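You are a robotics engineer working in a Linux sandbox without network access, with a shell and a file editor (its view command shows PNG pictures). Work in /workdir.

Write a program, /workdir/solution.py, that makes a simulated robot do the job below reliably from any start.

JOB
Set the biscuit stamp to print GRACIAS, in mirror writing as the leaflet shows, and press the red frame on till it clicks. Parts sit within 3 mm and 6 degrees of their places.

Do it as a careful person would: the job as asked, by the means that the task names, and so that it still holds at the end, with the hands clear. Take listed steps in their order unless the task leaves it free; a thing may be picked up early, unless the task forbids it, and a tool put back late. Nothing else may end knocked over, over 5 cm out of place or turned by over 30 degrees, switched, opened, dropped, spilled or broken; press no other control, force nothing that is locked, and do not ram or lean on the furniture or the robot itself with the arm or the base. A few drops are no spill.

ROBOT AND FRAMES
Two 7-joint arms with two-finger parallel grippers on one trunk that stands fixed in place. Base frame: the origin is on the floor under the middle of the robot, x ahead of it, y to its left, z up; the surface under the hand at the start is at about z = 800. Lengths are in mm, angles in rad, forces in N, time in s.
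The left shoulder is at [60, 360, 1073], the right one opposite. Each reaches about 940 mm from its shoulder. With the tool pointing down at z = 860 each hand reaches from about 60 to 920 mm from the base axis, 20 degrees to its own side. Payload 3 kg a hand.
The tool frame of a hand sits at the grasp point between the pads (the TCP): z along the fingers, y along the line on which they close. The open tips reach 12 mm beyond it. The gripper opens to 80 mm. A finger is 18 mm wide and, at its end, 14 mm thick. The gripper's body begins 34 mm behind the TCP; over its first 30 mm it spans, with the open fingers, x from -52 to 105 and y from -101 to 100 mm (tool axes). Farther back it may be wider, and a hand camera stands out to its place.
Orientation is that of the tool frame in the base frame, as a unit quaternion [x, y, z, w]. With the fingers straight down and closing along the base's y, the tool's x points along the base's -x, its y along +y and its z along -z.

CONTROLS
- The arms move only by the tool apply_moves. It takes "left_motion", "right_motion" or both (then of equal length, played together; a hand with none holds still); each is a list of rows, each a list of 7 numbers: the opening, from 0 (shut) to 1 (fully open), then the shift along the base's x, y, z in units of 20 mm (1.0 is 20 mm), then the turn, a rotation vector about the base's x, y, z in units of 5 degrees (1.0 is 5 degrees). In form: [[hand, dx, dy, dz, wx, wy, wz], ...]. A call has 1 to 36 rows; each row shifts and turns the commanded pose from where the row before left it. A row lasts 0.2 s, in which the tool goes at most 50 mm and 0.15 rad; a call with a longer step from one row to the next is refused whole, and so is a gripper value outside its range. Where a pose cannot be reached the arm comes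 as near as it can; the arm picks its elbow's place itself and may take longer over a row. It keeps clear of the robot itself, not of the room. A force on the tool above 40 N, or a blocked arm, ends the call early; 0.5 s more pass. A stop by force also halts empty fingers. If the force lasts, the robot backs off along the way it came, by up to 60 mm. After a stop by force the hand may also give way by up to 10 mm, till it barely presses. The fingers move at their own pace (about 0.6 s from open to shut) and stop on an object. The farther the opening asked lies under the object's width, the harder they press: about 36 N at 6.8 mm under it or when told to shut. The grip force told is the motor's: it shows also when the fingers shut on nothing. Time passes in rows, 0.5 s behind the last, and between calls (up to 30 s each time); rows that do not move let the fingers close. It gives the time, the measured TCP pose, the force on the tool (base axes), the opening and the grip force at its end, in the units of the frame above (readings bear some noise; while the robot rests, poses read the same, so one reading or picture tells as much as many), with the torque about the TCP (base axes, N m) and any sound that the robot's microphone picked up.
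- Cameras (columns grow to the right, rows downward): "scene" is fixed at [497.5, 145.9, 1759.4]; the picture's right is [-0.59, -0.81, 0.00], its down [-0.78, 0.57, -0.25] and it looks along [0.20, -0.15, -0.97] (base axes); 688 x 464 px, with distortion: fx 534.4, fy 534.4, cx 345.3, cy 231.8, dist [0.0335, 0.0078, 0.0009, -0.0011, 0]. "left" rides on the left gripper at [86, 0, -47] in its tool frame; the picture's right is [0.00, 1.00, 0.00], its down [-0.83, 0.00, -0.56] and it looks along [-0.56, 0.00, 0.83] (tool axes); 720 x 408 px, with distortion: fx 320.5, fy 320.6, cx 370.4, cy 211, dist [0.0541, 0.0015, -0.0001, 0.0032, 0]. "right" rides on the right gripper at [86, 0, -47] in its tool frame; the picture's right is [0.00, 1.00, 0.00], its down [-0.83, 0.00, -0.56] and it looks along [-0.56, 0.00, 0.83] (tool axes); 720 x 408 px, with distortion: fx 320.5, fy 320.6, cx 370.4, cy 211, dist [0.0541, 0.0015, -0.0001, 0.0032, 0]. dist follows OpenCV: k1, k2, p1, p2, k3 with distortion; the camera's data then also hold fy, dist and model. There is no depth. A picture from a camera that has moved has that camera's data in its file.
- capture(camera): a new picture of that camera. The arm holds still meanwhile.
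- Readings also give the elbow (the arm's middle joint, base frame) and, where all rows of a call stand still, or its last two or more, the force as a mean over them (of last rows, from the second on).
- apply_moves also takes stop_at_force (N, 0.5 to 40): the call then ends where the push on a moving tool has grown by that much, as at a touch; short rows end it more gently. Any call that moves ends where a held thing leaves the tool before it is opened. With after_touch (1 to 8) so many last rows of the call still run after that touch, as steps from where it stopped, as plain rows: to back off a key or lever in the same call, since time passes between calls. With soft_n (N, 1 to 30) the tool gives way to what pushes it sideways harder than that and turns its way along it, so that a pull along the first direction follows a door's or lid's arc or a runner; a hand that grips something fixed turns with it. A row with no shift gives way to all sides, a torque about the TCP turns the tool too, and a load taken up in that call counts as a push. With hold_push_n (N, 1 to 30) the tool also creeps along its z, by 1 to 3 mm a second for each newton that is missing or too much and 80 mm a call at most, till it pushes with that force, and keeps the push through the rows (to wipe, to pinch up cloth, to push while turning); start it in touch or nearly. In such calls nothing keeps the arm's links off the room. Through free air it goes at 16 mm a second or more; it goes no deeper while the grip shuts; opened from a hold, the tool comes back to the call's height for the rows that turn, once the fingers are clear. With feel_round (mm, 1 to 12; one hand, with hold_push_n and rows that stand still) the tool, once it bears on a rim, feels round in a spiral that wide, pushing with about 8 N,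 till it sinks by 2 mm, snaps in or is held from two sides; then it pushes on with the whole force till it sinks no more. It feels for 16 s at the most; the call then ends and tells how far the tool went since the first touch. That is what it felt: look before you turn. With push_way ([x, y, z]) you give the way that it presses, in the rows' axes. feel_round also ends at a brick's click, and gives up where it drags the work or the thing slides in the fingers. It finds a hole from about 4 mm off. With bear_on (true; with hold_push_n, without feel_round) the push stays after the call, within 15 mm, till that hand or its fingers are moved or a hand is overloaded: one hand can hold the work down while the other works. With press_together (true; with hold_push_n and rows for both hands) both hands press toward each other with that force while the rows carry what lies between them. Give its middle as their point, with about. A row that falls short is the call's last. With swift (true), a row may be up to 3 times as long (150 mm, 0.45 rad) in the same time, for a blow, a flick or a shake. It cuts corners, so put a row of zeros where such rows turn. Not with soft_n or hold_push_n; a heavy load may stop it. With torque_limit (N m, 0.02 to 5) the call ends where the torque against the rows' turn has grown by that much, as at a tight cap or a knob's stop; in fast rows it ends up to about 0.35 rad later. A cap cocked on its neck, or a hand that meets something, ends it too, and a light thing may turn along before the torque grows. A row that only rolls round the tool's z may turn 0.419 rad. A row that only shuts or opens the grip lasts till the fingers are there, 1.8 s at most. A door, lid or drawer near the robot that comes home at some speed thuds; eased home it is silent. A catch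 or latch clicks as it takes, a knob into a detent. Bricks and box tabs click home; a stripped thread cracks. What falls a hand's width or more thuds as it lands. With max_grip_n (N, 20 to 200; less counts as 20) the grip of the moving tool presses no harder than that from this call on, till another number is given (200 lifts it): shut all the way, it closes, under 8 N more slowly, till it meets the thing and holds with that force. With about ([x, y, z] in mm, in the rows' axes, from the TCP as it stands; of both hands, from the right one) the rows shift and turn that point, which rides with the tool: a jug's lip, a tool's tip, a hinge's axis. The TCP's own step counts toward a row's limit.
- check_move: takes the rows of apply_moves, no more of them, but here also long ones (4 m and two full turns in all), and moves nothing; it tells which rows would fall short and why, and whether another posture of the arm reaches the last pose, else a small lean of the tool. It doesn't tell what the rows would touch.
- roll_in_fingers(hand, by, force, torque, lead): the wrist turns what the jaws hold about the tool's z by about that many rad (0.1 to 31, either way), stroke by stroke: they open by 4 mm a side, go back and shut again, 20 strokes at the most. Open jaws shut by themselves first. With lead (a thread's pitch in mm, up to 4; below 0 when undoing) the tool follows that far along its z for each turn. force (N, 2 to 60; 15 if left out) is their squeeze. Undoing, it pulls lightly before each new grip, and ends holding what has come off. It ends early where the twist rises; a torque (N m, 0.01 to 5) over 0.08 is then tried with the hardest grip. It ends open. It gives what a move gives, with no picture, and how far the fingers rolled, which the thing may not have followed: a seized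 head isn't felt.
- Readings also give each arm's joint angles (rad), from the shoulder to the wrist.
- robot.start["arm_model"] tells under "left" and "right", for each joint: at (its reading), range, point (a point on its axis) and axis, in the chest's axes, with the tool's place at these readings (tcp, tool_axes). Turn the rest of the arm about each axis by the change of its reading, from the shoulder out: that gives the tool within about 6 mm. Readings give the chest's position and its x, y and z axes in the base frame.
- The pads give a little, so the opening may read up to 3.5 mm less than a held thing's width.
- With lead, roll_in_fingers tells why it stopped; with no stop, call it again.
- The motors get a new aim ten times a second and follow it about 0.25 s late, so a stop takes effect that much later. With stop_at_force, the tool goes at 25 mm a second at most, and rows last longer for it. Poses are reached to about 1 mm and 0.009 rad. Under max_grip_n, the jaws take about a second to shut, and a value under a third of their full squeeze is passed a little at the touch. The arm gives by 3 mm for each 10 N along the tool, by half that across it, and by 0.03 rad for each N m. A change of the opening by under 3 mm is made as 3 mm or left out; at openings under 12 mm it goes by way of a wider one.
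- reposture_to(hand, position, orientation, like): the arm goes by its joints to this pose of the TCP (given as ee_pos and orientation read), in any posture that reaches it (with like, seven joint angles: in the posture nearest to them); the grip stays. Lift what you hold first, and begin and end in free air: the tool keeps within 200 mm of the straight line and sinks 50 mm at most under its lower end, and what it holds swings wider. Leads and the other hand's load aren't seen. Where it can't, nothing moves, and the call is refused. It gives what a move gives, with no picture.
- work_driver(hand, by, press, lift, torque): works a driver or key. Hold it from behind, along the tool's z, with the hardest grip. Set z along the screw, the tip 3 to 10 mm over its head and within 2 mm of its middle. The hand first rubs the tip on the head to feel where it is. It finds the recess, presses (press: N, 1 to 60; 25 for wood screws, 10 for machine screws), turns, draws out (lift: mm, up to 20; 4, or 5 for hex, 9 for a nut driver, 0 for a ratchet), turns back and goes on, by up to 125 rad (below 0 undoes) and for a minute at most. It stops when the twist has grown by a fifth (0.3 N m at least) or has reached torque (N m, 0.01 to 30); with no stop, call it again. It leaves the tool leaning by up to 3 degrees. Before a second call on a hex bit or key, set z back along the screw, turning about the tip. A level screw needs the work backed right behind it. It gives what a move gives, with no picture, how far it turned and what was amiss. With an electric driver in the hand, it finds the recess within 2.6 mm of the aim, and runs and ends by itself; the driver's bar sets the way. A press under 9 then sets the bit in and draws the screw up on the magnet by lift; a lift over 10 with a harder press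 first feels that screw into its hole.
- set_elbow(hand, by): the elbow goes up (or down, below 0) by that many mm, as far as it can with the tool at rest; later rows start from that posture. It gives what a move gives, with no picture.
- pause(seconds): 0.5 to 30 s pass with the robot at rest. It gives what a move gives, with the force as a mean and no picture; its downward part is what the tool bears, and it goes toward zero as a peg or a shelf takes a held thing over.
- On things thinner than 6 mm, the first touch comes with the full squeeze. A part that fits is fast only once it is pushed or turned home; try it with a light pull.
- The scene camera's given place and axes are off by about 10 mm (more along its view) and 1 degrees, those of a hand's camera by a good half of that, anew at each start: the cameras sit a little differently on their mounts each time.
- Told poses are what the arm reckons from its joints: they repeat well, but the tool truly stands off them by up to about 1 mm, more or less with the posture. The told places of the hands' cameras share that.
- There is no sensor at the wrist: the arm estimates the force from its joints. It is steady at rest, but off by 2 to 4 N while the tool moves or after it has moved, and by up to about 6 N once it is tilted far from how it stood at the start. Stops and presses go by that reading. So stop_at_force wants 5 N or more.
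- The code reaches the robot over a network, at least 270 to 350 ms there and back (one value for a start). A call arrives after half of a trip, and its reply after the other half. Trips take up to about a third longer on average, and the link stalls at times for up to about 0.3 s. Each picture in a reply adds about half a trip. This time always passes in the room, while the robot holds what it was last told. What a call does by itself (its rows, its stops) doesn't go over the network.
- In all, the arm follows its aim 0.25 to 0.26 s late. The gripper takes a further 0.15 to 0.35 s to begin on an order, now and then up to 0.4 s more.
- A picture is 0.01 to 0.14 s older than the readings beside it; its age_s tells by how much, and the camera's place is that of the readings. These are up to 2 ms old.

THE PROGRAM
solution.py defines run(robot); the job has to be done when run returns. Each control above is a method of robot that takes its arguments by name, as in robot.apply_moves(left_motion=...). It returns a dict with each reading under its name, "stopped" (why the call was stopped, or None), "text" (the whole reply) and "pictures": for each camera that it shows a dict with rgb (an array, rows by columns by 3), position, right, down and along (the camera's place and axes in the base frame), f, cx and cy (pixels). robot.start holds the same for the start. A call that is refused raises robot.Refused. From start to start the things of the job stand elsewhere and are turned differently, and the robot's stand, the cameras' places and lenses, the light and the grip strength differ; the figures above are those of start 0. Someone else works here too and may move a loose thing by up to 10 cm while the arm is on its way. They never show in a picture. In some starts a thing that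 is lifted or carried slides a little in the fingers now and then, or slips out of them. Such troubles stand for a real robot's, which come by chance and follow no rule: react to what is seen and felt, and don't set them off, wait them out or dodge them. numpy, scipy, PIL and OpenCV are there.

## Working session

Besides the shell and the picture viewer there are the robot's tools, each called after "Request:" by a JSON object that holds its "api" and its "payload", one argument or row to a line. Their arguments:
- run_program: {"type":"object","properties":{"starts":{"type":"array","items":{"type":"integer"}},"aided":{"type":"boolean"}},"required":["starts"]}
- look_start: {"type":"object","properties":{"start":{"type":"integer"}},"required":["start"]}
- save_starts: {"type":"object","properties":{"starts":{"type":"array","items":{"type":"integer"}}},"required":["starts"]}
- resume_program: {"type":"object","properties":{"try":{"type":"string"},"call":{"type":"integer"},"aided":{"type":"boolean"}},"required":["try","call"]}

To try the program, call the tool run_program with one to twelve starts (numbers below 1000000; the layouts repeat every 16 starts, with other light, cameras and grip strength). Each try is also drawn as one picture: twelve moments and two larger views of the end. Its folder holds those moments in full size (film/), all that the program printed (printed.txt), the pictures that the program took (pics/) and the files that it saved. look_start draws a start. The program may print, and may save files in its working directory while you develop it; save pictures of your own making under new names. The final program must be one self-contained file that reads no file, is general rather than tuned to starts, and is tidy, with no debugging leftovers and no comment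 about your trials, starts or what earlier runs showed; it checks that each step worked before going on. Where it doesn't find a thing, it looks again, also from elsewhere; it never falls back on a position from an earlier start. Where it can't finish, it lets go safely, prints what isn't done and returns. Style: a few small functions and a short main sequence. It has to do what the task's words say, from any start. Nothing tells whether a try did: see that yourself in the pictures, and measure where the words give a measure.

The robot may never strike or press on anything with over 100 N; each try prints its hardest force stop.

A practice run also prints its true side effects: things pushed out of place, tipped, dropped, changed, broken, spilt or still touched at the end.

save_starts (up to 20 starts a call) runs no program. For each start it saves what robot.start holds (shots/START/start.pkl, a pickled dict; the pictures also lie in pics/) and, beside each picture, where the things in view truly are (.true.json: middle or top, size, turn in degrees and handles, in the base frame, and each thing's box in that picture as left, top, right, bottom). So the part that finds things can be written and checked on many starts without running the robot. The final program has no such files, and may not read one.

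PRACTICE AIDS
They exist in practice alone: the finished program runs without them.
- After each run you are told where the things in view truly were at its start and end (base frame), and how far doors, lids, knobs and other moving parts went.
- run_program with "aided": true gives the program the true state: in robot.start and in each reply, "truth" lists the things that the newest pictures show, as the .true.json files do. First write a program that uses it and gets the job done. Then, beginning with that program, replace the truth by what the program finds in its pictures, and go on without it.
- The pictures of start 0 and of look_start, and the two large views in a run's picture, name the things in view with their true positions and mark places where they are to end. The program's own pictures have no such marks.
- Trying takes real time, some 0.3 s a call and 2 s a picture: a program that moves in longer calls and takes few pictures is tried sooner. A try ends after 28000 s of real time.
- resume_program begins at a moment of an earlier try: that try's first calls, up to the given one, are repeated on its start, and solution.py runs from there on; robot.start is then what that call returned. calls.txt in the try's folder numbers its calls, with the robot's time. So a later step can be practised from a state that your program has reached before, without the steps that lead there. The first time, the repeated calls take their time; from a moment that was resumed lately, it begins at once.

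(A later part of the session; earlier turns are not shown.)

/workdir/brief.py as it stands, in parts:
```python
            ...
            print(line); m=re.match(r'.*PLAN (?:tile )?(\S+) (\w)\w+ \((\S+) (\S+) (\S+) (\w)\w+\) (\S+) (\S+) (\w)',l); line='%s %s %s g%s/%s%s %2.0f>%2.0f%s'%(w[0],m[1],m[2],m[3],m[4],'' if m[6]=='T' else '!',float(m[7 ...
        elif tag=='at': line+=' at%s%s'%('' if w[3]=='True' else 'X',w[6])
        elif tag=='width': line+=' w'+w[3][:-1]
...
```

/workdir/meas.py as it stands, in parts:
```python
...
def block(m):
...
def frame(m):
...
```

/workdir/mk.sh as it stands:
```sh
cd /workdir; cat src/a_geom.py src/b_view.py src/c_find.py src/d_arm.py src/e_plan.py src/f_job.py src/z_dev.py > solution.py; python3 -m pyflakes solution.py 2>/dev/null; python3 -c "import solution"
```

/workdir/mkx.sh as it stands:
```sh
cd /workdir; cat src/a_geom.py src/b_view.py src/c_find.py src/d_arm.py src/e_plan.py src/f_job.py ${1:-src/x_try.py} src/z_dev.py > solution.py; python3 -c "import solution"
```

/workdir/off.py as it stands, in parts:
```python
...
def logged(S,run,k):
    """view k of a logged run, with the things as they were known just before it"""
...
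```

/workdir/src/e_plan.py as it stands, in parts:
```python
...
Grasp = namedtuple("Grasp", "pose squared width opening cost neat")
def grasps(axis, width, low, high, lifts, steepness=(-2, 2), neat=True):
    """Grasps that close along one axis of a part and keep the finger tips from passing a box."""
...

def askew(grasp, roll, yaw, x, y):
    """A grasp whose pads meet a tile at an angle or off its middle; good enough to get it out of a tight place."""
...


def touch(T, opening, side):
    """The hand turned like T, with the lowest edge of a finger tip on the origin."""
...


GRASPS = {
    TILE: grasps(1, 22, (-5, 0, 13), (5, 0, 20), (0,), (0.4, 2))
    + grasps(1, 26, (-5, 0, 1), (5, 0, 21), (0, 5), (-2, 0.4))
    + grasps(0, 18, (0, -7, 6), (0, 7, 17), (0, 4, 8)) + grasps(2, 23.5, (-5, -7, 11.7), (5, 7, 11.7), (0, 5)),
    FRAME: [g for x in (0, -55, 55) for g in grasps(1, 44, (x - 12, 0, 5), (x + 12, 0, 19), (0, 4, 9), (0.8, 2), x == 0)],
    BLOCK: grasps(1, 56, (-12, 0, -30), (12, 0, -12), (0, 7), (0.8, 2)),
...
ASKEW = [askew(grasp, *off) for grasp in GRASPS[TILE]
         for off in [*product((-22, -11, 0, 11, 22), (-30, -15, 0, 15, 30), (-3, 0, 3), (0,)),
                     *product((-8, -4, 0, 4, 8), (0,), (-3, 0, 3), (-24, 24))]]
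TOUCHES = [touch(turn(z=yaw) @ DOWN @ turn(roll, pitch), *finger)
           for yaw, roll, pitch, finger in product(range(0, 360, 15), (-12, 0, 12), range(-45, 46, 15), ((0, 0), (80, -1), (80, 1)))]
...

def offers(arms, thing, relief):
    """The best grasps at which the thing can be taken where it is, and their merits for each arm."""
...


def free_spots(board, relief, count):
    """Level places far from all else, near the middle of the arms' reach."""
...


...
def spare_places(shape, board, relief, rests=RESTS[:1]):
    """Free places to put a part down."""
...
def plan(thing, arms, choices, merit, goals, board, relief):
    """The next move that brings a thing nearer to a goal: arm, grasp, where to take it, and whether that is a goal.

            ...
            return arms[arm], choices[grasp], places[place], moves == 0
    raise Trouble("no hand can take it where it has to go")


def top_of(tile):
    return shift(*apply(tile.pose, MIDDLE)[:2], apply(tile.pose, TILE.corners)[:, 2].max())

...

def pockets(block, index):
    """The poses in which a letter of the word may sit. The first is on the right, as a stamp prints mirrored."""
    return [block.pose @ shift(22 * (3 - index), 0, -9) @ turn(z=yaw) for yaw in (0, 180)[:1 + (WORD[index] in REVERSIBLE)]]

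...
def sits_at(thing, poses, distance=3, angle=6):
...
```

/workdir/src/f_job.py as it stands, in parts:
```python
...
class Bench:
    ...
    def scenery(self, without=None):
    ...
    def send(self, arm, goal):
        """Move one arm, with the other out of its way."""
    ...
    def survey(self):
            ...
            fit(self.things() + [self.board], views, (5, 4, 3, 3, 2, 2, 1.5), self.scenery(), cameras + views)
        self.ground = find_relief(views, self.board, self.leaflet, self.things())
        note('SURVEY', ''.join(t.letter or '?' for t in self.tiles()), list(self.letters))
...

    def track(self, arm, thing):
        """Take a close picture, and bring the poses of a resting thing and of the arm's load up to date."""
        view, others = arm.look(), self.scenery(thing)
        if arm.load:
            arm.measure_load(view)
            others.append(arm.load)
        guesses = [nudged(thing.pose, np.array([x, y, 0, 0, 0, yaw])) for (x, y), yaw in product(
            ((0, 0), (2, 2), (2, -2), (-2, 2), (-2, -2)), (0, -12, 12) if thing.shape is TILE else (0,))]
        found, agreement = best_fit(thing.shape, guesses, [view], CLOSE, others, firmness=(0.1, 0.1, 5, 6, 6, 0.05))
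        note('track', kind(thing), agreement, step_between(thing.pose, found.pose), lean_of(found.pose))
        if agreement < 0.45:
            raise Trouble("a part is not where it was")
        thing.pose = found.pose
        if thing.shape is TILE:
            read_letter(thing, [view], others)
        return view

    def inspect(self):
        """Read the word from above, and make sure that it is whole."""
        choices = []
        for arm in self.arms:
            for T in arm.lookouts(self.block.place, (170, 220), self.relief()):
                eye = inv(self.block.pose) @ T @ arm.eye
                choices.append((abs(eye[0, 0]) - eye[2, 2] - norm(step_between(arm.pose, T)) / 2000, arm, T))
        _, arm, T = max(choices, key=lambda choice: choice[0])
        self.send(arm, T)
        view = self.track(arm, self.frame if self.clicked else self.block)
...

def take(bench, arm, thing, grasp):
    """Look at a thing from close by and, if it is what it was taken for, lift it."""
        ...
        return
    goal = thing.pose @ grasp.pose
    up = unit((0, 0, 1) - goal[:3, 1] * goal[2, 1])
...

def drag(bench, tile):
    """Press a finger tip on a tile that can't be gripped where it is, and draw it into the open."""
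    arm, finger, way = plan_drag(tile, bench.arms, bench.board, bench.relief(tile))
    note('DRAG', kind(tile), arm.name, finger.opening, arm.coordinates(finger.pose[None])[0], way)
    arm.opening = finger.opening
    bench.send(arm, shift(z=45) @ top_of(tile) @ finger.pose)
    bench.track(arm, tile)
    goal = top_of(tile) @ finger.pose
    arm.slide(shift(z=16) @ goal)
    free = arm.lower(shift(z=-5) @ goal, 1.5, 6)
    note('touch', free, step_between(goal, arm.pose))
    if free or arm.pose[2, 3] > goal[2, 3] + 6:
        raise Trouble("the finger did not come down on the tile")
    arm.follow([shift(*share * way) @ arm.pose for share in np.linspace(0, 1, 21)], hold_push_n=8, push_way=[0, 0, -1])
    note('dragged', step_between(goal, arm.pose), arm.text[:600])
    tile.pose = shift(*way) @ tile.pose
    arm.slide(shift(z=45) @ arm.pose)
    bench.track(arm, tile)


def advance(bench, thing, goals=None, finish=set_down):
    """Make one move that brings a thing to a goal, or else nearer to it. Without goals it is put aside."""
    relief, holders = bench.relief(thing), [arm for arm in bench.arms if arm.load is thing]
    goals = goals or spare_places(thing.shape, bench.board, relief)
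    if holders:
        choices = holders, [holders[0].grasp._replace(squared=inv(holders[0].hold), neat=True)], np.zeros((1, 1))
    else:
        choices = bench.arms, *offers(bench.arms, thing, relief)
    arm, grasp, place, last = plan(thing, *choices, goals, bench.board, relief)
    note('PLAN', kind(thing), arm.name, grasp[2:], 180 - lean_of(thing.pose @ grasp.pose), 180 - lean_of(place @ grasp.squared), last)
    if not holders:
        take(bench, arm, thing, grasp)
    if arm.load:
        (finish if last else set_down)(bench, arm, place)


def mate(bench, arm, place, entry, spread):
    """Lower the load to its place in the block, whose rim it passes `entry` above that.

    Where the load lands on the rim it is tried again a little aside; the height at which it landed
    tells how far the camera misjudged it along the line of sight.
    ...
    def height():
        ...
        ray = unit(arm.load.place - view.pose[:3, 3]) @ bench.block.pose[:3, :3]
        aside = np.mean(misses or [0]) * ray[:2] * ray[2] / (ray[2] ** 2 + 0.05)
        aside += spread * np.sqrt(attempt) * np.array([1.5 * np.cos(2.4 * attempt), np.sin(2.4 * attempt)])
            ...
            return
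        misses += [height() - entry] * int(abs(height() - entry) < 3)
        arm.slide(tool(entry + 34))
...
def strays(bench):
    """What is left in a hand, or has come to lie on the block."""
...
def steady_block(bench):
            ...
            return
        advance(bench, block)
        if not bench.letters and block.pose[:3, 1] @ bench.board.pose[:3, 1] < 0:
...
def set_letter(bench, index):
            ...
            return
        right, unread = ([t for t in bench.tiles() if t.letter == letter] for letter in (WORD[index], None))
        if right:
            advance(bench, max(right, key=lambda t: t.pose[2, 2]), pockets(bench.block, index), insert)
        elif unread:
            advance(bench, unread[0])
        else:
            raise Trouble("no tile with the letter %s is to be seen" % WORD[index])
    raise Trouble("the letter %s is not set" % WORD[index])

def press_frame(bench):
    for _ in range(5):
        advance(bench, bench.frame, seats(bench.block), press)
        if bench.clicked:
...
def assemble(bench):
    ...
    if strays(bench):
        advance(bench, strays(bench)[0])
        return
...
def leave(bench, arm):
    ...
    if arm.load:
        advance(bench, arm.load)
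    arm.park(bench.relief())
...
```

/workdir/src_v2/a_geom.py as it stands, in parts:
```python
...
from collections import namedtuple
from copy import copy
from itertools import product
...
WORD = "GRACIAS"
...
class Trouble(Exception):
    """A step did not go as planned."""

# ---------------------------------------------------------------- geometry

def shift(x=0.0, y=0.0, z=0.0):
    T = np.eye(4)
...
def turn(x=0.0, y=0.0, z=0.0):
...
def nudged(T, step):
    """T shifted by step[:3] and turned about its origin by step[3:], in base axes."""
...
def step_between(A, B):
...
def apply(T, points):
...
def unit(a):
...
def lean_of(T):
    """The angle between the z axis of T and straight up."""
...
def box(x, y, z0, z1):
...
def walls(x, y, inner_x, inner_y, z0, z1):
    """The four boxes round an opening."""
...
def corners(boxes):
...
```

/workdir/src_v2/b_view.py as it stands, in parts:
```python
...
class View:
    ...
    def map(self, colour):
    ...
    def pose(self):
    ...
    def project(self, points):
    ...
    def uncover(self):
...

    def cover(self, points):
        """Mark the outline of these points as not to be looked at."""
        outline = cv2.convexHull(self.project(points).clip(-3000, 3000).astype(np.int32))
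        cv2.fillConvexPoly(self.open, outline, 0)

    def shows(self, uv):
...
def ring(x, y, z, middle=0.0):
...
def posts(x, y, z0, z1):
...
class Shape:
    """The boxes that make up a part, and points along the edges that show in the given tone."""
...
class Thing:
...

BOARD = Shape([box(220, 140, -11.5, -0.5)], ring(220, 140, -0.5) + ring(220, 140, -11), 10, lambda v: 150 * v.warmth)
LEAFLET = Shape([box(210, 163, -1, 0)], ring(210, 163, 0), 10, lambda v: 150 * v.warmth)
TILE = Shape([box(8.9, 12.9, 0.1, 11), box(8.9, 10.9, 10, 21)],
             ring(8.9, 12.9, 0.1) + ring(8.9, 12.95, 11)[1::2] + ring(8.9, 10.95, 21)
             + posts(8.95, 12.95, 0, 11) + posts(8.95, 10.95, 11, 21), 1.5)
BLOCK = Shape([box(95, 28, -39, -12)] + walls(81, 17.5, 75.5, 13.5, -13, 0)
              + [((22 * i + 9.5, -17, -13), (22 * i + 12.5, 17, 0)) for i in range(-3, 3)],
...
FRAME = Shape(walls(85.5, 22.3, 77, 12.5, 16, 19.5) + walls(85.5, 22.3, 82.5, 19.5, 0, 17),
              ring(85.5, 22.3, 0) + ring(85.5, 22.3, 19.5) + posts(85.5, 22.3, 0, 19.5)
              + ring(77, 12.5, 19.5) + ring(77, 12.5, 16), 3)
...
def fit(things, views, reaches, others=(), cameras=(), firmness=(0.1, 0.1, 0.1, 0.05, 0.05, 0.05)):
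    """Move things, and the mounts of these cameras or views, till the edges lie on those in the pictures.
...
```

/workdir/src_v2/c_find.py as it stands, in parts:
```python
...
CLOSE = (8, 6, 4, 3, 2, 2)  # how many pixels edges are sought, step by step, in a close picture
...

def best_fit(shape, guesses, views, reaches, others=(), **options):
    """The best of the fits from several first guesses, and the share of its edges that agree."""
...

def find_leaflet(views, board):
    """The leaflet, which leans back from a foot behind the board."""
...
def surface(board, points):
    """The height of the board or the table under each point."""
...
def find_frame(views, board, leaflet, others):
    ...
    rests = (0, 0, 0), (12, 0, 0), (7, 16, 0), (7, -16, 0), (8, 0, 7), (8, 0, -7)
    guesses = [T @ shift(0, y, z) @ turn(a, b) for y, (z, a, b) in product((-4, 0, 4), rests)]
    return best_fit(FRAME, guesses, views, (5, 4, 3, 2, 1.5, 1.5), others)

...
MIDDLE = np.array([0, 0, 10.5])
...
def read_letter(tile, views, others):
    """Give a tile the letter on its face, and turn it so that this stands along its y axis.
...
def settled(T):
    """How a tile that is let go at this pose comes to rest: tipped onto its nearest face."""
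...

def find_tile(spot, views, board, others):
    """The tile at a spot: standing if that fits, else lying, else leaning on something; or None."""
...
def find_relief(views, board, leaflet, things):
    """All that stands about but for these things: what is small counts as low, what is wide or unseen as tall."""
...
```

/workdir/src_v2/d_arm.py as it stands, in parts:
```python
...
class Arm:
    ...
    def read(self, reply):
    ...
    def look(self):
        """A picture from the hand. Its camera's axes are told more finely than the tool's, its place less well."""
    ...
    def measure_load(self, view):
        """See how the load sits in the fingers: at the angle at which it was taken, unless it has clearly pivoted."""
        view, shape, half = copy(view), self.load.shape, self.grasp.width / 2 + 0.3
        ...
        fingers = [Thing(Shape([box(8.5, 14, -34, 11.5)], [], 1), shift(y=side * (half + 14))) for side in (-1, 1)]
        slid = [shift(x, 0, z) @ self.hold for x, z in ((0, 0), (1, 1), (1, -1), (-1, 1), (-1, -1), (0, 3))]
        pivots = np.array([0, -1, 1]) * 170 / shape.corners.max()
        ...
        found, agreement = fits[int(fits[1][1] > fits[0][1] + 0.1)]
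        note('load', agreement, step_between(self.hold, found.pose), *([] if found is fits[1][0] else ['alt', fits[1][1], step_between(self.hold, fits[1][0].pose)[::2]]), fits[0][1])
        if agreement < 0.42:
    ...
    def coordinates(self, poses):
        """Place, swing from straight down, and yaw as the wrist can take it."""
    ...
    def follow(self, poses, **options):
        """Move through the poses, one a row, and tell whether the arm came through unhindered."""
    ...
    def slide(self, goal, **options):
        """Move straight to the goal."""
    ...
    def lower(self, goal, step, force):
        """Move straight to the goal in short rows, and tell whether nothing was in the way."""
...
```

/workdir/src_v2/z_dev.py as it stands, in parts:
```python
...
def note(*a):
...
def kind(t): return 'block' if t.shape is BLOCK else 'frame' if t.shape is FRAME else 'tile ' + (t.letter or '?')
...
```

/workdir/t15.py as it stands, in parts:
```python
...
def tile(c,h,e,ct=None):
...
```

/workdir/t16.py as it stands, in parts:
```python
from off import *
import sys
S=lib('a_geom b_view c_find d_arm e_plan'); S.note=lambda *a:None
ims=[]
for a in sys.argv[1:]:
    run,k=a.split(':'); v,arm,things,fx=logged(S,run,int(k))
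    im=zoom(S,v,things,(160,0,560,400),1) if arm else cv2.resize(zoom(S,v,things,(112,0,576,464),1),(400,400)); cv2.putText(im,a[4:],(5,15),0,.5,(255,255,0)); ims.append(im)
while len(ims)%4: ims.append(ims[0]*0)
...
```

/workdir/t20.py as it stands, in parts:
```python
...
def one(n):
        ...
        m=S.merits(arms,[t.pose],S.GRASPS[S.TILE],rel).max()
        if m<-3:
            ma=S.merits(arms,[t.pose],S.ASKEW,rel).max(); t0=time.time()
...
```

View /workdir/v/a.png

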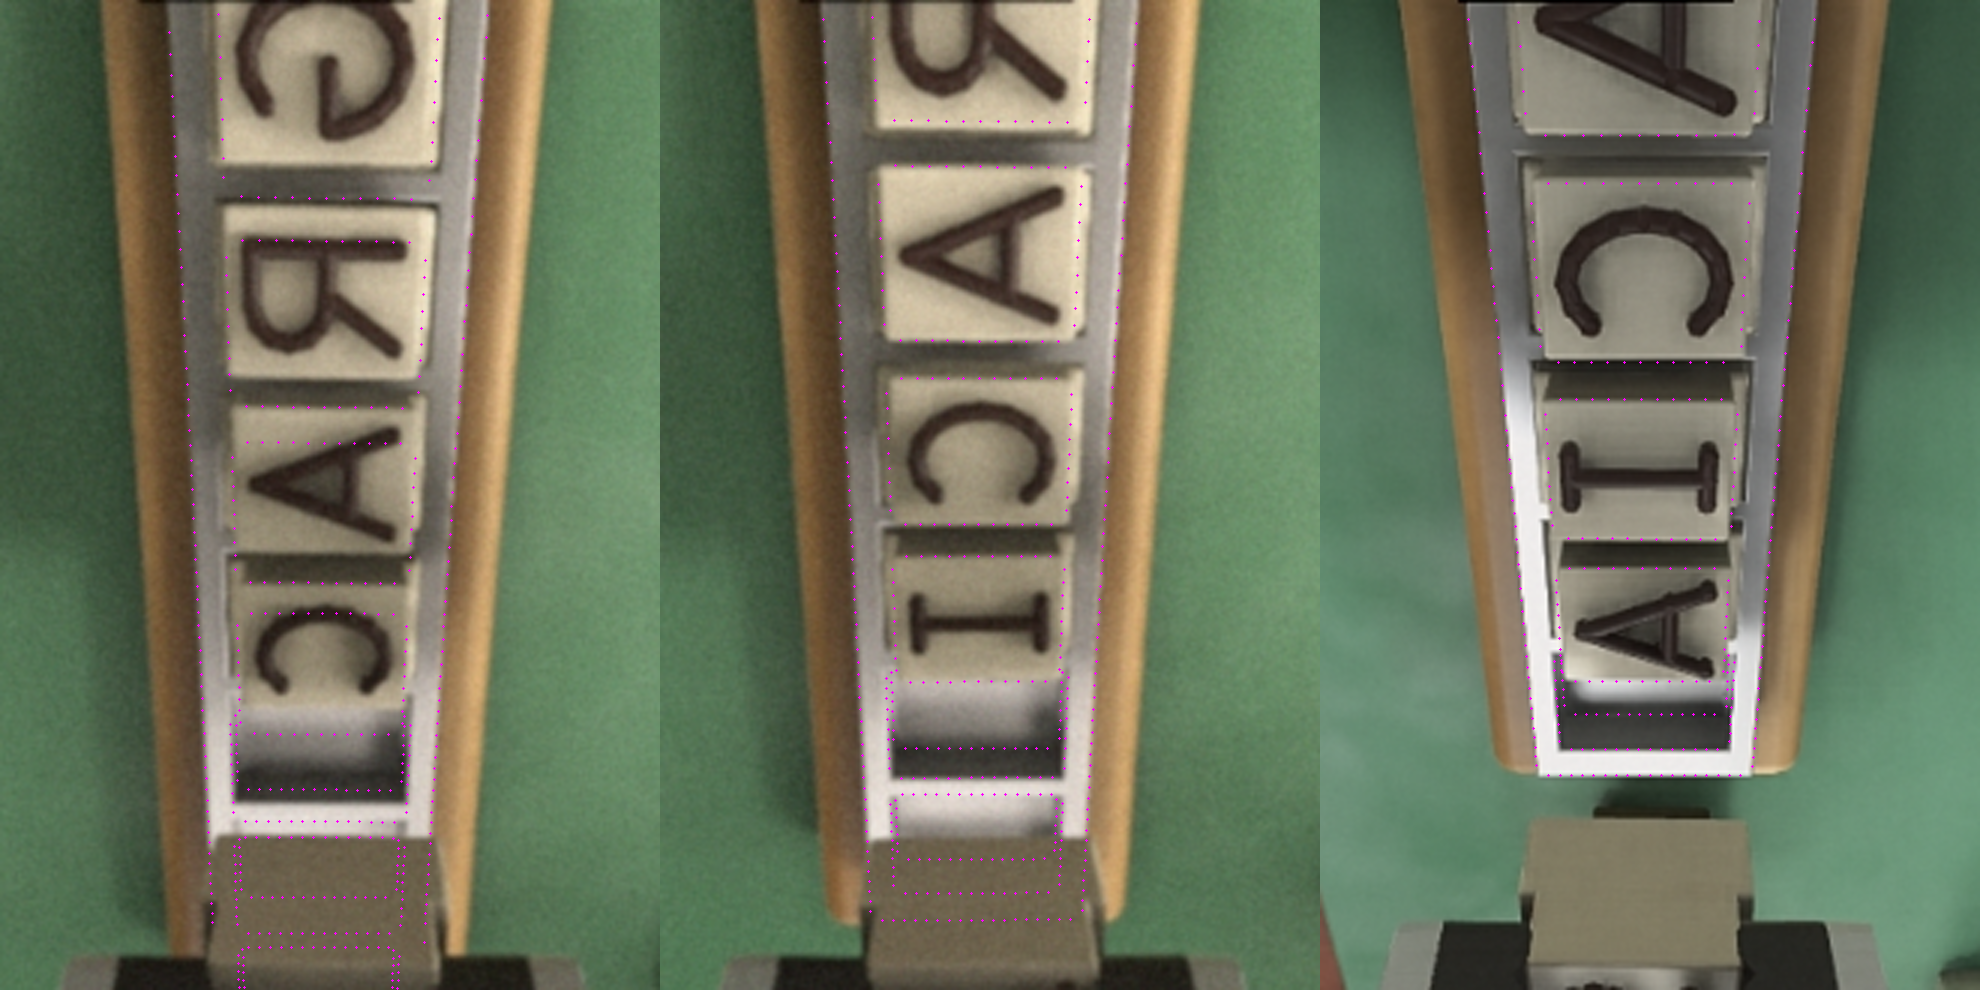

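```bash
cd /workdir && export OMP_NUM_THREADS=1 OPENBLAS_NUM_THREADS=1 && grep -B2 'not where' runs/021_start1/notes.txt runs/021_start12/notes.txt | cut -c1-150; rm -f v/a.png; python3 t16.py 021_start1:18 021_start12:66 022_start3:11 022_start3:12 021_start15:51 021_start11:13 021_start10:34 021_start10:61
```

```text
runs/021_start1/notes.txt-64/17 167s PLAN tile A right (22 34 0.00 True) 0.68 0.42 True
runs/021_start1/notes.txt-66/18 170s track tile A 0.00 [0.0 0.0 0.0 0.0 0.0 0.0] 0.68
runs/021_start1/notes.txt:66/18 170s TROUBLE a part is not where it was
--
runs/021_start12/notes.txt-191/65 549s PLAN tile C right (18 30 0.00 True) 9.45 10.00 False
runs/021_start12/notes.txt-193/66 553s track tile C 0.03 [4.7 -0.7 0.0 0.0 0.0 -10.2] 0.88
runs/021_start12/notes.txt:193/66 553s TROUBLE a part is not where it was
```

View /workdir/v/a.png

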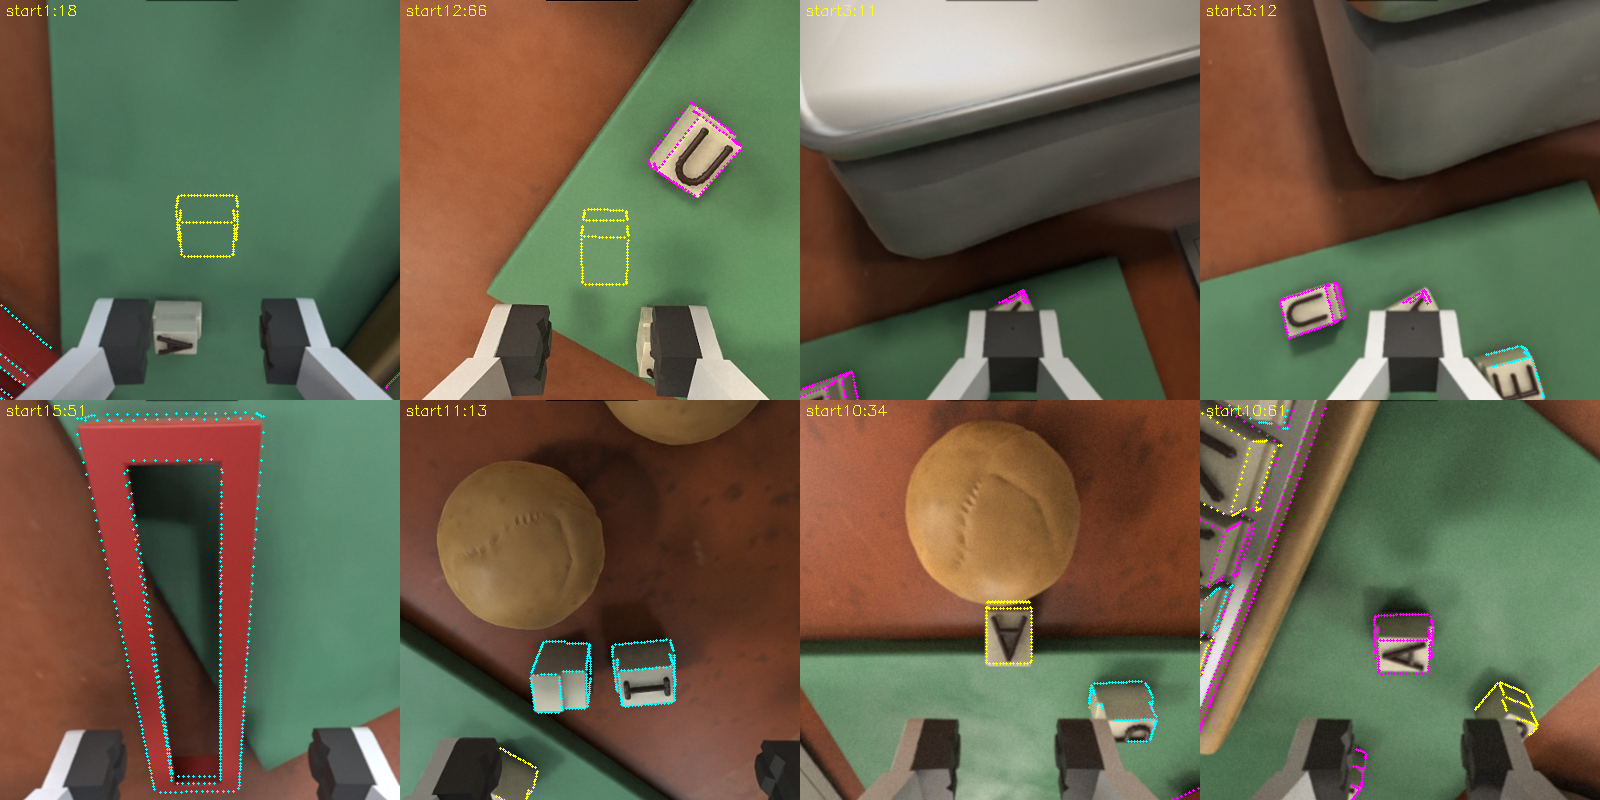

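```bash
cd /workdir && export OMP_NUM_THREADS=1 OPENBLAS_NUM_THREADS=1 && python3 - <<'E'
def edit(f,*pairs):
    s=open('src/'+f).read()
    for a,b in pairs:
        assert s.count(a)==1,(f,a,s.count(a)); s=s.replace(a,b)
    open('src/'+f,'w').write(s)
def between(f,a,b):
    s=open('src/'+f).read(); i=s.index(a); return s[i:s.index(b,i)]
edit('b_view.py',
('''    def cover(self, points):
        """Mark the outline of these points as not to be looked at."""
        outline = cv2.convexHull(self.project(points).clip(-3000, 3000).astype(np.int32))
        cv2.fillConvexPoly(self.open, outline, 0)
''','''    def outline(self, points):
        return cv2.convexHull(self.project(points).clip(-3000, 3000).round().astype(np.int32))

    def cover(self, points):
        """Mark the outline of these points as not to be looked at."""
        cv2.fillConvexPoly(self.open, self.outline(points), 0)
'''),
(between('b_view.py','BLOCK = Shape(','TRAY = '),'''BLOCK = stamp([])
'''),
('''BOARD = Shape(''','''def stamp(filled):
    """The wooden block with its tray, and with tiles in these pockets."""
    boxes = [box(95, 28, -39, -12)] + walls(81, 17.5, 75.5, 13.5, -13, 0)
    boxes += [((x + 9.5, -17, -13), (x + 12.5, 17, 0)) for x in POCKETS[1:]]
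    edges = ring(81, 17.5, 0) + ring(81, 17.5, -12) + posts(81, 17.5, -12, 0)
    for index, x in enumerate(POCKETS):
        if index in filled:
            boxes += list(TILE.boxes + (x, 0, -9))
        edges += ring(8.9, 10.95, 12, x) if index in filled else ring(9.5, 13.5, 0, x) + ring(9.5, 13.5, -9, x)
    return Shape(boxes, edges, 2)


POCKETS = range(66, -67, -22)  # the first letter is on the right, as a stamp prints mirrored
BOARD = Shape('''))
edit('c_find.py',
(between('c_find.py','def best_fit(','def find_leaflet'),'''def redness(frame, views):
    """How well the outline of the frame agrees with what is red in the pictures."""
    both, either = 0, 1e-6
    for view in views:
        mask, red = np.zeros_like(view.open), view.map(scarlet) * view.open
        for part in frame.shape.boxes:
            cv2.fillConvexPoly(mask, view.outline(apply(frame.pose, corners([part]))), 1)
        near = cv2.dilate(mask, np.ones((41, 41)))
        both, either = both + (mask * red).sum(), either + np.maximum(mask * view.open, red * near).sum()
    return both / either


def best_fit(shape, guesses, views, reaches, others=(), support=lambda thing: 0, **options):
    """The best of the fits from several first guesses, and its merit: the share of its edges that agree, plus support."""
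    things = [Thing(shape, T) for T in guesses]
    merits = [fit([thing], views, reaches, others, **options) + support(thing) for thing in things]
    return things[np.argmax(merits)], max(merits)


'''))
edit('e_plan.py',
('''    """The poses in which a letter of the word may sit. The first is on the right, as a stamp prints mirrored."""
    return [block.pose @ shift(22 * (3 - index), 0, -9)''','''    """The poses in which a letter of the word may sit."""
    return [block.pose @ shift(POCKETS[index], 0, -9)'''))
E
cat > t24.py <<'E'
from t21 import *
from itertools import product
def frame_views(runs):
    out=[]
    for run in runs:
        L=open(f'runs/{run}/notes.txt').read().split('\n'); fr=False
        for l in L:
            if 'PLAN' in l: fr='frame' in l
            if ' track frame' in l or (' load' in l and fr): out.append((run,int(l.split()[0].split('/')[1]),' load' in l))
    return out
def one(a):
    run,k,held=a; v,arm,things,fx=logged(S,run,k); fr=[t for t in things if t.shape is S.FRAME][0]; t=[t for t in v.truth if t['name']=='stamp frame']
    if not t: return ''
    others=[x for x in things+fx if x is not fr]; res={}
    if held:
        v=copy.copy(v); v.uncover(); F=[S.Thing(S.Shape([S.box(8.5,14,-34,11.5)],[],1),arm.pose@S.shift(y=s*36.3)) for s in (-1,1)]; others=F
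    for x in range(-10,11,2):
        f=S.Thing(S.FRAME,fr.pose@S.shift(x)); q=S.fit([f],[v],S.CLOSE,others,firmness=(0.1,0.1,1 if held else 10,3,3,0.05))
        e=(S.apply(f.pose,(0,0,9.7))-t[0]['centre'])@f.pose[:3,0]; res[round(e)]=max(res.get(round(e),(0,0)),(q,S.redness(f,[v])))
    return '%s %d %s '%(run[9:],k,'H' if held else ' ')+' '.join('%d:%.0f+%.0f'%(e,100*q,100*r) for e,(q,r) in sorted(res.items()))
for r in Pool(2).map(one,frame_views(['021_start%d'%n for n in (1,2,7,8,10,11,15)])): print(r)
E
time python3 t24.py
```

```text
1 51   -11:47+62 -8:47+65 -5:45+71 -2:50+83 0:58+85 3:53+79 9:51+72
1 52 H -9:52+54 -8:50+56 -5:48+63 -4:48+65 -1:49+79 1:63+82 3:63+77 4:59+75 7:58+72 9:61+72 11:58+72
1 53   -9:56+63 -8:60+66 -7:59+66 1:67+82 10:61+66
2 43   -12:55+55 0:69+65 1:72+66 9:60+52 10:58+51 19:69+50 30:69+45
2 44 H -10:63+74 -8:66+75 -6:55+76 -4:60+76 -1:68+76 0:59+78 2:67+74 5:64+71 7:60+69 8:60+63 11:62+61
2 45   -7:67+64 -5:66+67 0:73+73 1:72+72 7:67+61 9:66+59 11:68+56
7 84   -7:63+75 -6:63+75 -1:69+88 0:61+86 1:62+85 3:47+79 9:53+66
7 97   0:64+89 4:56+81 5:53+80 9:55+75
7 98 H -9:61+72 -8:63+74 -1:64+86 0:63+87 2:59+83 4:59+74 6:62+69 8:60+64 11:59+58
7 99   -10:66+5 -2:69+10 -1:70+10 8:63+5
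8 51   -9:55+69 -5:52+75 -4:51+78 0:58+87 4:49+75 5:47+73 9:50+64
8 52 H -10:64+56 -8:68+55 -4:66+62 -1:69+72 1:78+78 4:66+72 6:67+69 10:72+67
8 53   -9:67+57 0:77+73 10:68+56
10 85   -8:66+57 0:73+76 3:68+69 9:69+58 11:64+58
10 86 H -11:63+67 -8:57+62 -6:54+65 -4:59+67 -2:60+74 0:66+84 3:55+74 6:47+66 9:51+59 10:54+58
10 87   -11:59+65 -9:61+67 -7:62+71 1:70+82 9:65+65
11 59   -12:44+78 -10:45+79 0:53+90 1:50+89 3:42+80 8:50+67
11 60 H -9:66+83 -8:68+79 -5:63+83 -3:67+84 -2:65+85 1:72+92 2:61+86 5:59+76 6:57+73 9:58+67
11 61   -10:61+64 -2:67+78 0:70+80 6:63+69 9:64+66
15 51   -10:47+70 -9:54+70 -3:51+89 -1:56+90 0:50+86 3:48+76 7:51+71 9:47+72
15 52 H -4:45+80 -1:62+90 3:47+70 4:48+68 7:46+57 8:50+55 10:51+52 12:50+56 14:51+58 17:52+63
15 53 H -1:60+91 3:44+74 4:42+71 6:43+62 8:45+56 10:48+53 12:49+53 13:50+56 16:50+60 18:48+62
15 54 H -1:59+91 3:50+74 6:45+63 7:44+57 8:50+54 11:49+52 12:49+55 14:47+58 16:49+60 18:45+62
15 55 H -2:26+73 -1:16+68 1:17+61 5:23+54 9:15+44 10:20+43 12:18+47 15:25+52 19:19+54
15 56 H -1:72+90 1:59+82 3:54+69 5:53+59 7:56+53 9:56+50 11:57+47 14:60+43 15:56+46 17:57+48 19:56+51
15 57 H -1:72+90 1:60+81 2:57+73 5:53+63 7:56+54 9:59+50 10:55+48 12:56+44 14:60+42 16:58+46 18:58+49
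15 58 H 1:62+81 3:57+68 6:56+57 7:59+52 9:60+49 11:61+46 13:59+43 16:59+44 17:59+46 19:60+50 21:59+49
15 59 H 0:64+80 3:57+68 6:58+56 7:63+52 9:62+49 10:65+46 13:65+42 15:61+42 17:61+46 19:63+49 20:60+48
15 60 H 3:51+63 5:51+55 8:55+48 9:54+45 11:54+43 14:56+39 15:54+43 18:53+47 19:56+47 21:55+46 23:54+46
15 61 H 7:46+53 9:42+49 11:44+44 12:46+43 15:48+37 17:43+41 19:48+45 20:42+45 21:46+44 23:44+44
15 62 H 5:43+58 7:49+51 9:50+47 11:48+43 13:46+39 15:51+36 17:46+40 19:45+44 21:49+43 23:46+44 25:46+44
15 74   -1:55+90 6:45+79 7:49+77 12:44+77 24:45+71
15 87   -9:43+66 -5:42+78 -1:46+89 8:42+77
15 88 H -9:46+65 -7:43+70 -5:47+74 -2:50+84 -1:53+89 2:52+84 4:54+81 6:49+78 8:53+76 10:52+80
15 89   -11:65+59 -9:65+62 -2:74+72 5:64+62 8:64+59 9:64+56 10:64+56
real	0m6.817s
user	0m10.235s
sys	0m0.575s
```

```bash
cd /workdir && export OMP_NUM_THREADS=1 OPENBLAS_NUM_THREADS=1 && cat > ed.py <<'E'
def edit(f,*pairs):
    s=open('/workdir/src/'+f).read()
    for a,b in pairs:
        assert s.count(a)==1,(f,a,s.count(a)); s=s.replace(a,b)
    open('/workdir/src/'+f,'w').write(s)
def between(f,a,b):
    s=open('/workdir/src/'+f).read(); i=s.index(a); return s[i:s.index(b,i)]
E
python3 - <<'E'
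from ed import *
edit('c_find.py',
(between('c_find.py','def best_fit(','def find_leaflet'),'''def best_fit(shape, guesses, views, reaches, others=(), support=lambda thing: 0, **options):
    """The fit, from several first guesses, that edges and other support speak for most; and the share of its edges that agree."""
    things = [Thing(shape, T) for T in guesses]
    fits = [(thing, fit([thing], views, reaches, others, **options)) for thing in things]
    return max(fits, key=lambda pair: pair[1] + support(pair[0]))


'''),
('''    return best_fit(FRAME, guesses, views, (5, 4, 3, 2, 1.5, 1.5), others)''',
'''    return best_fit(FRAME, guesses, views, (5, 4, 3, 2, 1.5, 1.5), others, lambda frame: redness(frame, views))'''),
('''guesses = [T @ shift(0, y, z) @ turn(a, b) for y, (z, a, b) in product((-4, 0, 4), rests)]''',
'''guesses = [T @ shift(x, y, z) @ turn(a, b) for x, y, (z, a, b) in product((-3, 3), (-4, 0, 4), rests)]'''),
('''def find_tile(''','''def levelled(T):
    """The pose of a tile that is seen to be nearly level, made exactly so."""
    return settled(T) if abs(T[2, :3]).max() > 0.995 else T


def find_tile('''))
edit('d_arm.py',
(between('d_arm.py','        slid = [shift(','        note(\'load\''),'''
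        def support(thing):
            return redness(thing, [view]) if shape is FRAME else 0

        sunk = [shift(z=z) @ self.hold for z in (0, -1, 1.5, 3)]
        pivots = np.array([0, -1, 1]) * 170 / shape.corners.max()
        moved = [shift(x, 0, z) @ turn(y=a) @ self.hold for x, z, a in product((0, -3, 3), (0, -3, 3), pivots)]
        fits = [best_fit(shape, sunk, [view], CLOSE[2:], fingers, support, firmness=(5, 0.3, 1.5, 1.5, 15, 1.5)),
                best_fit(shape, moved, [view], CLOSE, fingers, support, firmness=(0.3, 0.3, 0.3, 1.5, 0.3, 1.5))]
        merits = [agreement + support(thing) for thing, agreement in fits]
        found, agreement = fits[int(merits[1] > merits[0] + 0.15)]
'''),
('at the angle at which it was taken, unless it has clearly pivoted','as it was taken or sunk a little, unless it has clearly moved further'))
edit('e_plan.py',
('''grasps(1, 22, (-5, 0, 13), (5, 0, 20), (0,), (0.4, 2))''','''grasps(1, 22, (-10, 0, 14), (10, 0, 20), (0,), (0.7, 2)) + grasps(1, 22, (-6, 0, 13), (6, 0, 20), (0,), (0.4, 0.7))'''),
(between('e_plan.py','def askew(','def touch('),'''def askew(grasp, roll, yaw, x):
    """A grasp whose pads meet a tile at an angle or off its middle; good enough to get it out of a tight place."""
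    skew = np.hypot(roll, yaw)
    opening, cost = 3 * round((grasp.width + 9 + skew / 5) / 3), grasp.cost + (skew / 16) ** 2 + abs(x) / 8
    return Grasp(grasp.pose @ turn(roll, 0, yaw) @ shift(x), grasp.pose, grasp.width, opening, cost, False)


'''),
(between('e_plan.py','ASKEW = ','TOUCHES ='),'''ASKEW = [askew(*choice) for choice in product(GRASPS[TILE], (-22, -11, 0, 11, 22), (-30, -15, 0, 15, 30), (-3, 0, 3))]
'''),
(between('e_plan.py','def offers(','def free_spots'),'''def offers(arms, thing, relief, least=-np.inf):
    """The best grasps, of at least this merit, at which a thing can be taken where it is; and their merits for each arm."""
    for choices in [GRASPS[thing.shape]] + [ASKEW] * (thing.shape is TILE):
        merit = merits(arms, [thing.pose], choices, relief)[:, 0]
        best = [i for i in np.argsort(-merit.max(0))[:80] if merit[:, i].max() > least]
        if best:
            return [choices[i] for i in best], merit[:, best]
    raise NoWay("no hand can get at a part")


'''),
('''    raise Trouble("no hand can take it where it has to go")''','''    raise NoWay("no hand can take a part where it has to go")'''),
(between('e_plan.py','def top_of(','def pockets('),'''def top_of(tile, way):
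    """Where a finger presses on a tile to draw it this way: behind the middle, so that it does not tip."""
    return shift(*(apply(tile.pose, MIDDLE) - 3 * unit(way))[:2], apply(tile.pose, TILE.corners)[:, 2].max())


def plan_drag(tile, arms, board, relief):
    """Arm, touch and way with which a finger tip can draw a tile out of a tight place."""
    middle, options = apply(tile.pose, MIDDLE), []
    for angle, length in product(range(0, 360, 15), (30, 60)):
        way = length * (board.pose @ turn(z=angle))[:3, 0]
        steps = np.array([shift(*share * way) for share in np.linspace(0, 1, 7)])
        room = relief.room(steps @ tile.pose, TILE.points, relief.narrow)
        if room.min() > min(room[0], 0) - 3 and surface(board, middle + way) == surface(board, middle):
            merit = merits(arms, steps[::3] @ top_of(tile, way), TOUCHES, relief).min(1)
            after = merits(arms, [steps[-1] @ tile.pose], GRASPS[TILE], relief).max()
            arm, choice = np.unravel_index(merit.argmax(), merit.shape)
            options.append((merit.max() + max(after, -6) - norm(middle + way - board.place) / 60, arms[arm], TOUCHES[choice], way))
    if not any(np.isfinite(option[0]) for option in options):
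        raise NoWay("no finger can get at a tile")
    return max(options, key=lambda option: option[0])[1:]


'''))
edit('a_geom.py',('''

# ---------------------------------------------------------------- geometry''','''

class NoWay(Trouble):
    """A step can't be planned as things stand."""


# ---------------------------------------------------------------- geometry'''))
edit('f_job.py',
(between('f_job.py','    def track(self','    def inspect'),'''    def track(self, arm, thing):
        """Take a close picture, and bring the poses of a resting thing and of the arm's load up to date."""
        view, seated = arm.look(), self.letters if thing is self.block else {}
        others = [t for t in self.scenery(thing) if t not in seated.values()]
        if arm.load:
            arm.measure_load(view)
            others.append(arm.load)

        def support(guess):
            tiles = [guess] if thing.shape is TILE else [Thing(TILE, pockets(guess, i)[0]) for i in seated]
            return redness(guess, [view]) if thing is self.frame else sum(read_letter(t, [view], others) for t in tiles)

        if thing.shape is TILE:
            guesses = [nudged(thing.pose, np.array([x, y, 0, 0, 0, yaw]))
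                       for (x, y), yaw in product([(0, 0), *product((-2, 2), repeat=2)], (0, -12, 12))]
        else:
            guesses = [thing.pose @ shift(x, y) for x, y in [(0, 0), *product(range(-6, 7, 2), (-1.5, 1.5))]]
        found, agreement = best_fit(stamp(seated) if seated else thing.shape, guesses, [view], CLOSE, others, support,
                                    firmness=(0.1, 0.1, 30, 10, 10, 0.05))
        note('track', kind(thing), agreement, step_between(thing.pose, found.pose), lean_of(found.pose))
        if agreement < 0.42:
            raise Trouble("a part is not where it was")
        thing.pose, thing.letter = found.pose, found.letter or thing.letter
        return view

'''),
('''        self.ground = find_relief(''','''        for tile in self.tiles():
            tile.pose = levelled(tile.pose)
        self.ground = find_relief('''),
(between('f_job.py','def drag(','def mate('),'''def drag(bench, tile):
    """Press a finger tip on a tile and draw it into the open."""
    arm, finger, way = plan_drag(tile, bench.arms, bench.board, bench.relief(tile))
    note('DRAG', kind(tile), arm.name, finger.opening, arm.coordinates(finger.pose[None])[0], way)
    arm.opening = finger.opening
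    bench.send(arm, shift(z=28) @ top_of(tile, way) @ finger.pose @ shift(z=-20))
    bench.track(arm, tile)
    goal = top_of(tile, way) @ finger.pose
    arm.slide(shift(z=16) @ goal)
    free = arm.lower(shift(z=-5) @ goal, 1.5, 6)
    note('touch', free, step_between(goal, arm.pose))
    if free or arm.pose[2, 3] > goal[2, 3] + 6:
        raise Trouble("the finger did not come down on the tile")
    arm.follow([shift(*share * way - (0, 0, 2)) @ arm.pose for share in np.linspace(0, 1, 21)])
    note('dragged', step_between(goal, arm.pose), [l for l in arm.text.split('\\n') if l.startswith(arm.name + '_force')])
    tile.pose = shift(*way) @ tile.pose
    arm.slide(shift(z=28) @ arm.pose @ shift(z=-20))
    bench.track(arm, tile)


def carry(bench, thing, goals, finish, least=-np.inf):
    """Take a thing, at a grasp of at least this merit, to a goal or to a place on the way there."""
    relief, holders = bench.relief(thing), [arm for arm in bench.arms if arm.load is thing]
    goals = goals or spare_places(thing.shape, bench.board, relief)
    if holders:
        choices = holders, [holders[0].grasp._replace(squared=inv(holders[0].hold), neat=True)], np.zeros((1, 1))
    else:
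        choices = bench.arms, *offers(bench.arms, thing, relief, least)
    arm, grasp, place, last = plan(thing, *choices, goals, bench.board, relief)
    note('PLAN', kind(thing), arm.name, grasp[2:], 180 - lean_of(thing.pose @ grasp.pose), 180 - lean_of(place @ grasp.squared), last)
    if not holders:
        take(bench, arm, thing, grasp)
    if arm.load:
        (finish if last else set_down)(bench, arm, place)


def advance(bench, things, goals=None, finish=set_down):
    """Make one move that brings one of the things nearer to a goal, or without goals, out of the way.

    A secure grasp is best; a tile that offers none is drawn into the open, if that can be done.
    """
    moves = [(carry, t, goals, finish, -4) for t in things] + [(drag, t) for t in things if t in bench.tiles()]
    for move, *arguments in moves + [(carry, t, goals, finish) for t in things]:
        with suppress(NoWay):
            return move(bench, *arguments)
    raise NoWay("no hand can get at a part")


'''),
('''        misses += [height() - entry] * int(abs(height() - entry) < 3)''','''        misses += [height() - entry + 0.5] * int(abs(height() - entry) < 3)'''),
('np.mean(misses or [0])','np.mean(misses[-3:] or [0])'),
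('advance(bench, block)','advance(bench, [block])'),
(between('f_job.py','        right, unread = (','    raise Trouble("the letter %s is not set"'),'''        right, unread = ([t for t in bench.tiles() if t.letter == letter] for letter in (WORD[index], None))
        if not right + unread:
            raise Trouble("no tile with the letter %s is to be seen" % WORD[index])
        try:
            advance(bench, sorted(right, key=lambda t: -t.pose[2, 2]), pockets(bench.block, index), insert)
        except NoWay:
            advance(bench, unread)
'''),
('advance(bench, bench.frame,','advance(bench, [bench.frame],'),
('advance(bench, strays(bench)[0])','advance(bench, strays(bench))'),
('advance(bench, arm.load)','advance(bench, [arm.load])'))
edit('a_geom.py',('from copy import copy','from contextlib import suppress\nfrom copy import copy'))
E
sh mk.sh; sed -i 's/if m<-3:/if m<-4:/' t20.py; python3 t20.py
```

```text
0 A at [277.  -9. -12.] lean 2 neat -inf askew -1.3 drag right 0 [-6.  0. 14.  0. 15.  0.] way [ -0. -60.   0.] 3.1s
3 A at [-203.   73.    0.] lean 1 neat -inf askew -inf drag left 80 [ -46.   10.   15.   43.  -12. -105.] way [ 42. -42.   0.] 6.1s
3 None at [-102.  152.   -4.] lean 89 neat -inf askew -inf drag left 0 [   2.    0.   15.    8.  -29. -165.] way [30. -0.  0.] 1.3s
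4 A at [-189.   99.   -1.] lean 1 neat -inf askew -inf drag left 80 [-46. -10.  15.  29.   8. -75.] way [ 16. -58.   0.] 5.9s
4 R at [-133.  104.   -1.] lean 1 neat -inf askew -1.5 drag left 0 [  -0.   -0.   12.    0.   -0. -315.] way [29.  8.  0.] 3.5s
4 I at [227. 120.  -5.] lean 34 neat -inf askew -1.7 drag right 0 [-0. -0. 12.  0. -0. 75.] way [ 15. -26.   0.] 4.2s
6 A at [-211.   95.    0.] lean 0 neat -inf askew -inf drag right 80 [ 50.   1.  25. -30. -12.  90.] way [ 52. -30.  -0.] 5.2s
7 C at [-193.  120.   -0.] lean 1 neat -inf askew -3.5 drag right 80 [ 49. -12.  25. -32.  -4.  75.] way [ 30. -52.   0.] 4.5s
7 None at [127. 142.  -4.] lean 90 neat -inf askew -3.3 drag left 0 [  -6.    0.   14.    0.   15. -180.] way [29.  8.  0.] 1.7s
11 C at [-158.  139.   -0.] lean 0 neat -inf askew -4.8 drag left 80 [ 29.  37.  14.  11.  11. -45.] way [ 42. -42.   0.] 5.1s
11 None at [244.   1.   1.] lean 90 neat -inf askew -4.3 drag left 0 [ -5.   3.  14.   8.  13. -30.] way [-15. -26.   0.] 0.4s
12 A at [-208.  128.   -0.] lean 1 neat -inf askew -inf drag right 80 [ 50.   1.  25. -30. -12.  90.] way [ 30. -52.  -0.] 3.3s
13 None at [-167.  143.   -4.] lean 89 neat -inf askew -inf drag left 80 [  -6.   47.   14.    0.   15. -180.] way [60.  0.  0.] 0.6s
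13 None at [-268.  240.    2.] lean 92 neat -inf askew -inf drag no finger can get at a tile 9.8s
```

```bash
cd /workdir && export OMP_NUM_THREADS=1 OPENBLAS_NUM_THREADS=1 && python3 - <<'E'
from ed import *
edit('f_job.py',
(between('f_job.py','def take(','    goal = thing.pose @ grasp.pose'),'''def approach(bench, arm, thing, pose):
    """Look at a thing from this pose, and tell whether it is what and where it was taken to be."""
    known = copy(thing)
    bench.send(arm, pose)
    bench.track(arm, thing)
    return thing.letter == known.letter and sits_at(thing, [known.pose], 8, 15)


def take(bench, arm, thing, grasp):
    """Grip a thing and lift it, unless a close look calls for a new plan."""
    arm.opening = grasp.opening
    if not approach(bench, arm, thing, shift(z=45) @ thing.pose @ grasp.pose):
        return
'''),
('''    bench.send(arm, shift(z=28) @ top_of(tile, way) @ finger.pose @ shift(z=-20))
    bench.track(arm, tile)
''','''    if not approach(bench, arm, tile, shift(z=28) @ top_of(tile, way) @ finger.pose @ shift(z=-20)):
        return
'''))
s=open('brief.py').read()
s=s.replace("        elif tag=='at':","        elif tag=='DRAG': print(line); line=w[0]+' '+' '.join(w[2:])\n        elif tag in('touch','dragged'): line+=' '+' '.join(w[2:7])\n        elif tag=='at':")
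open('brief.py','w').write(s)
E
sh mk.sh
```

```text
(no output)
```

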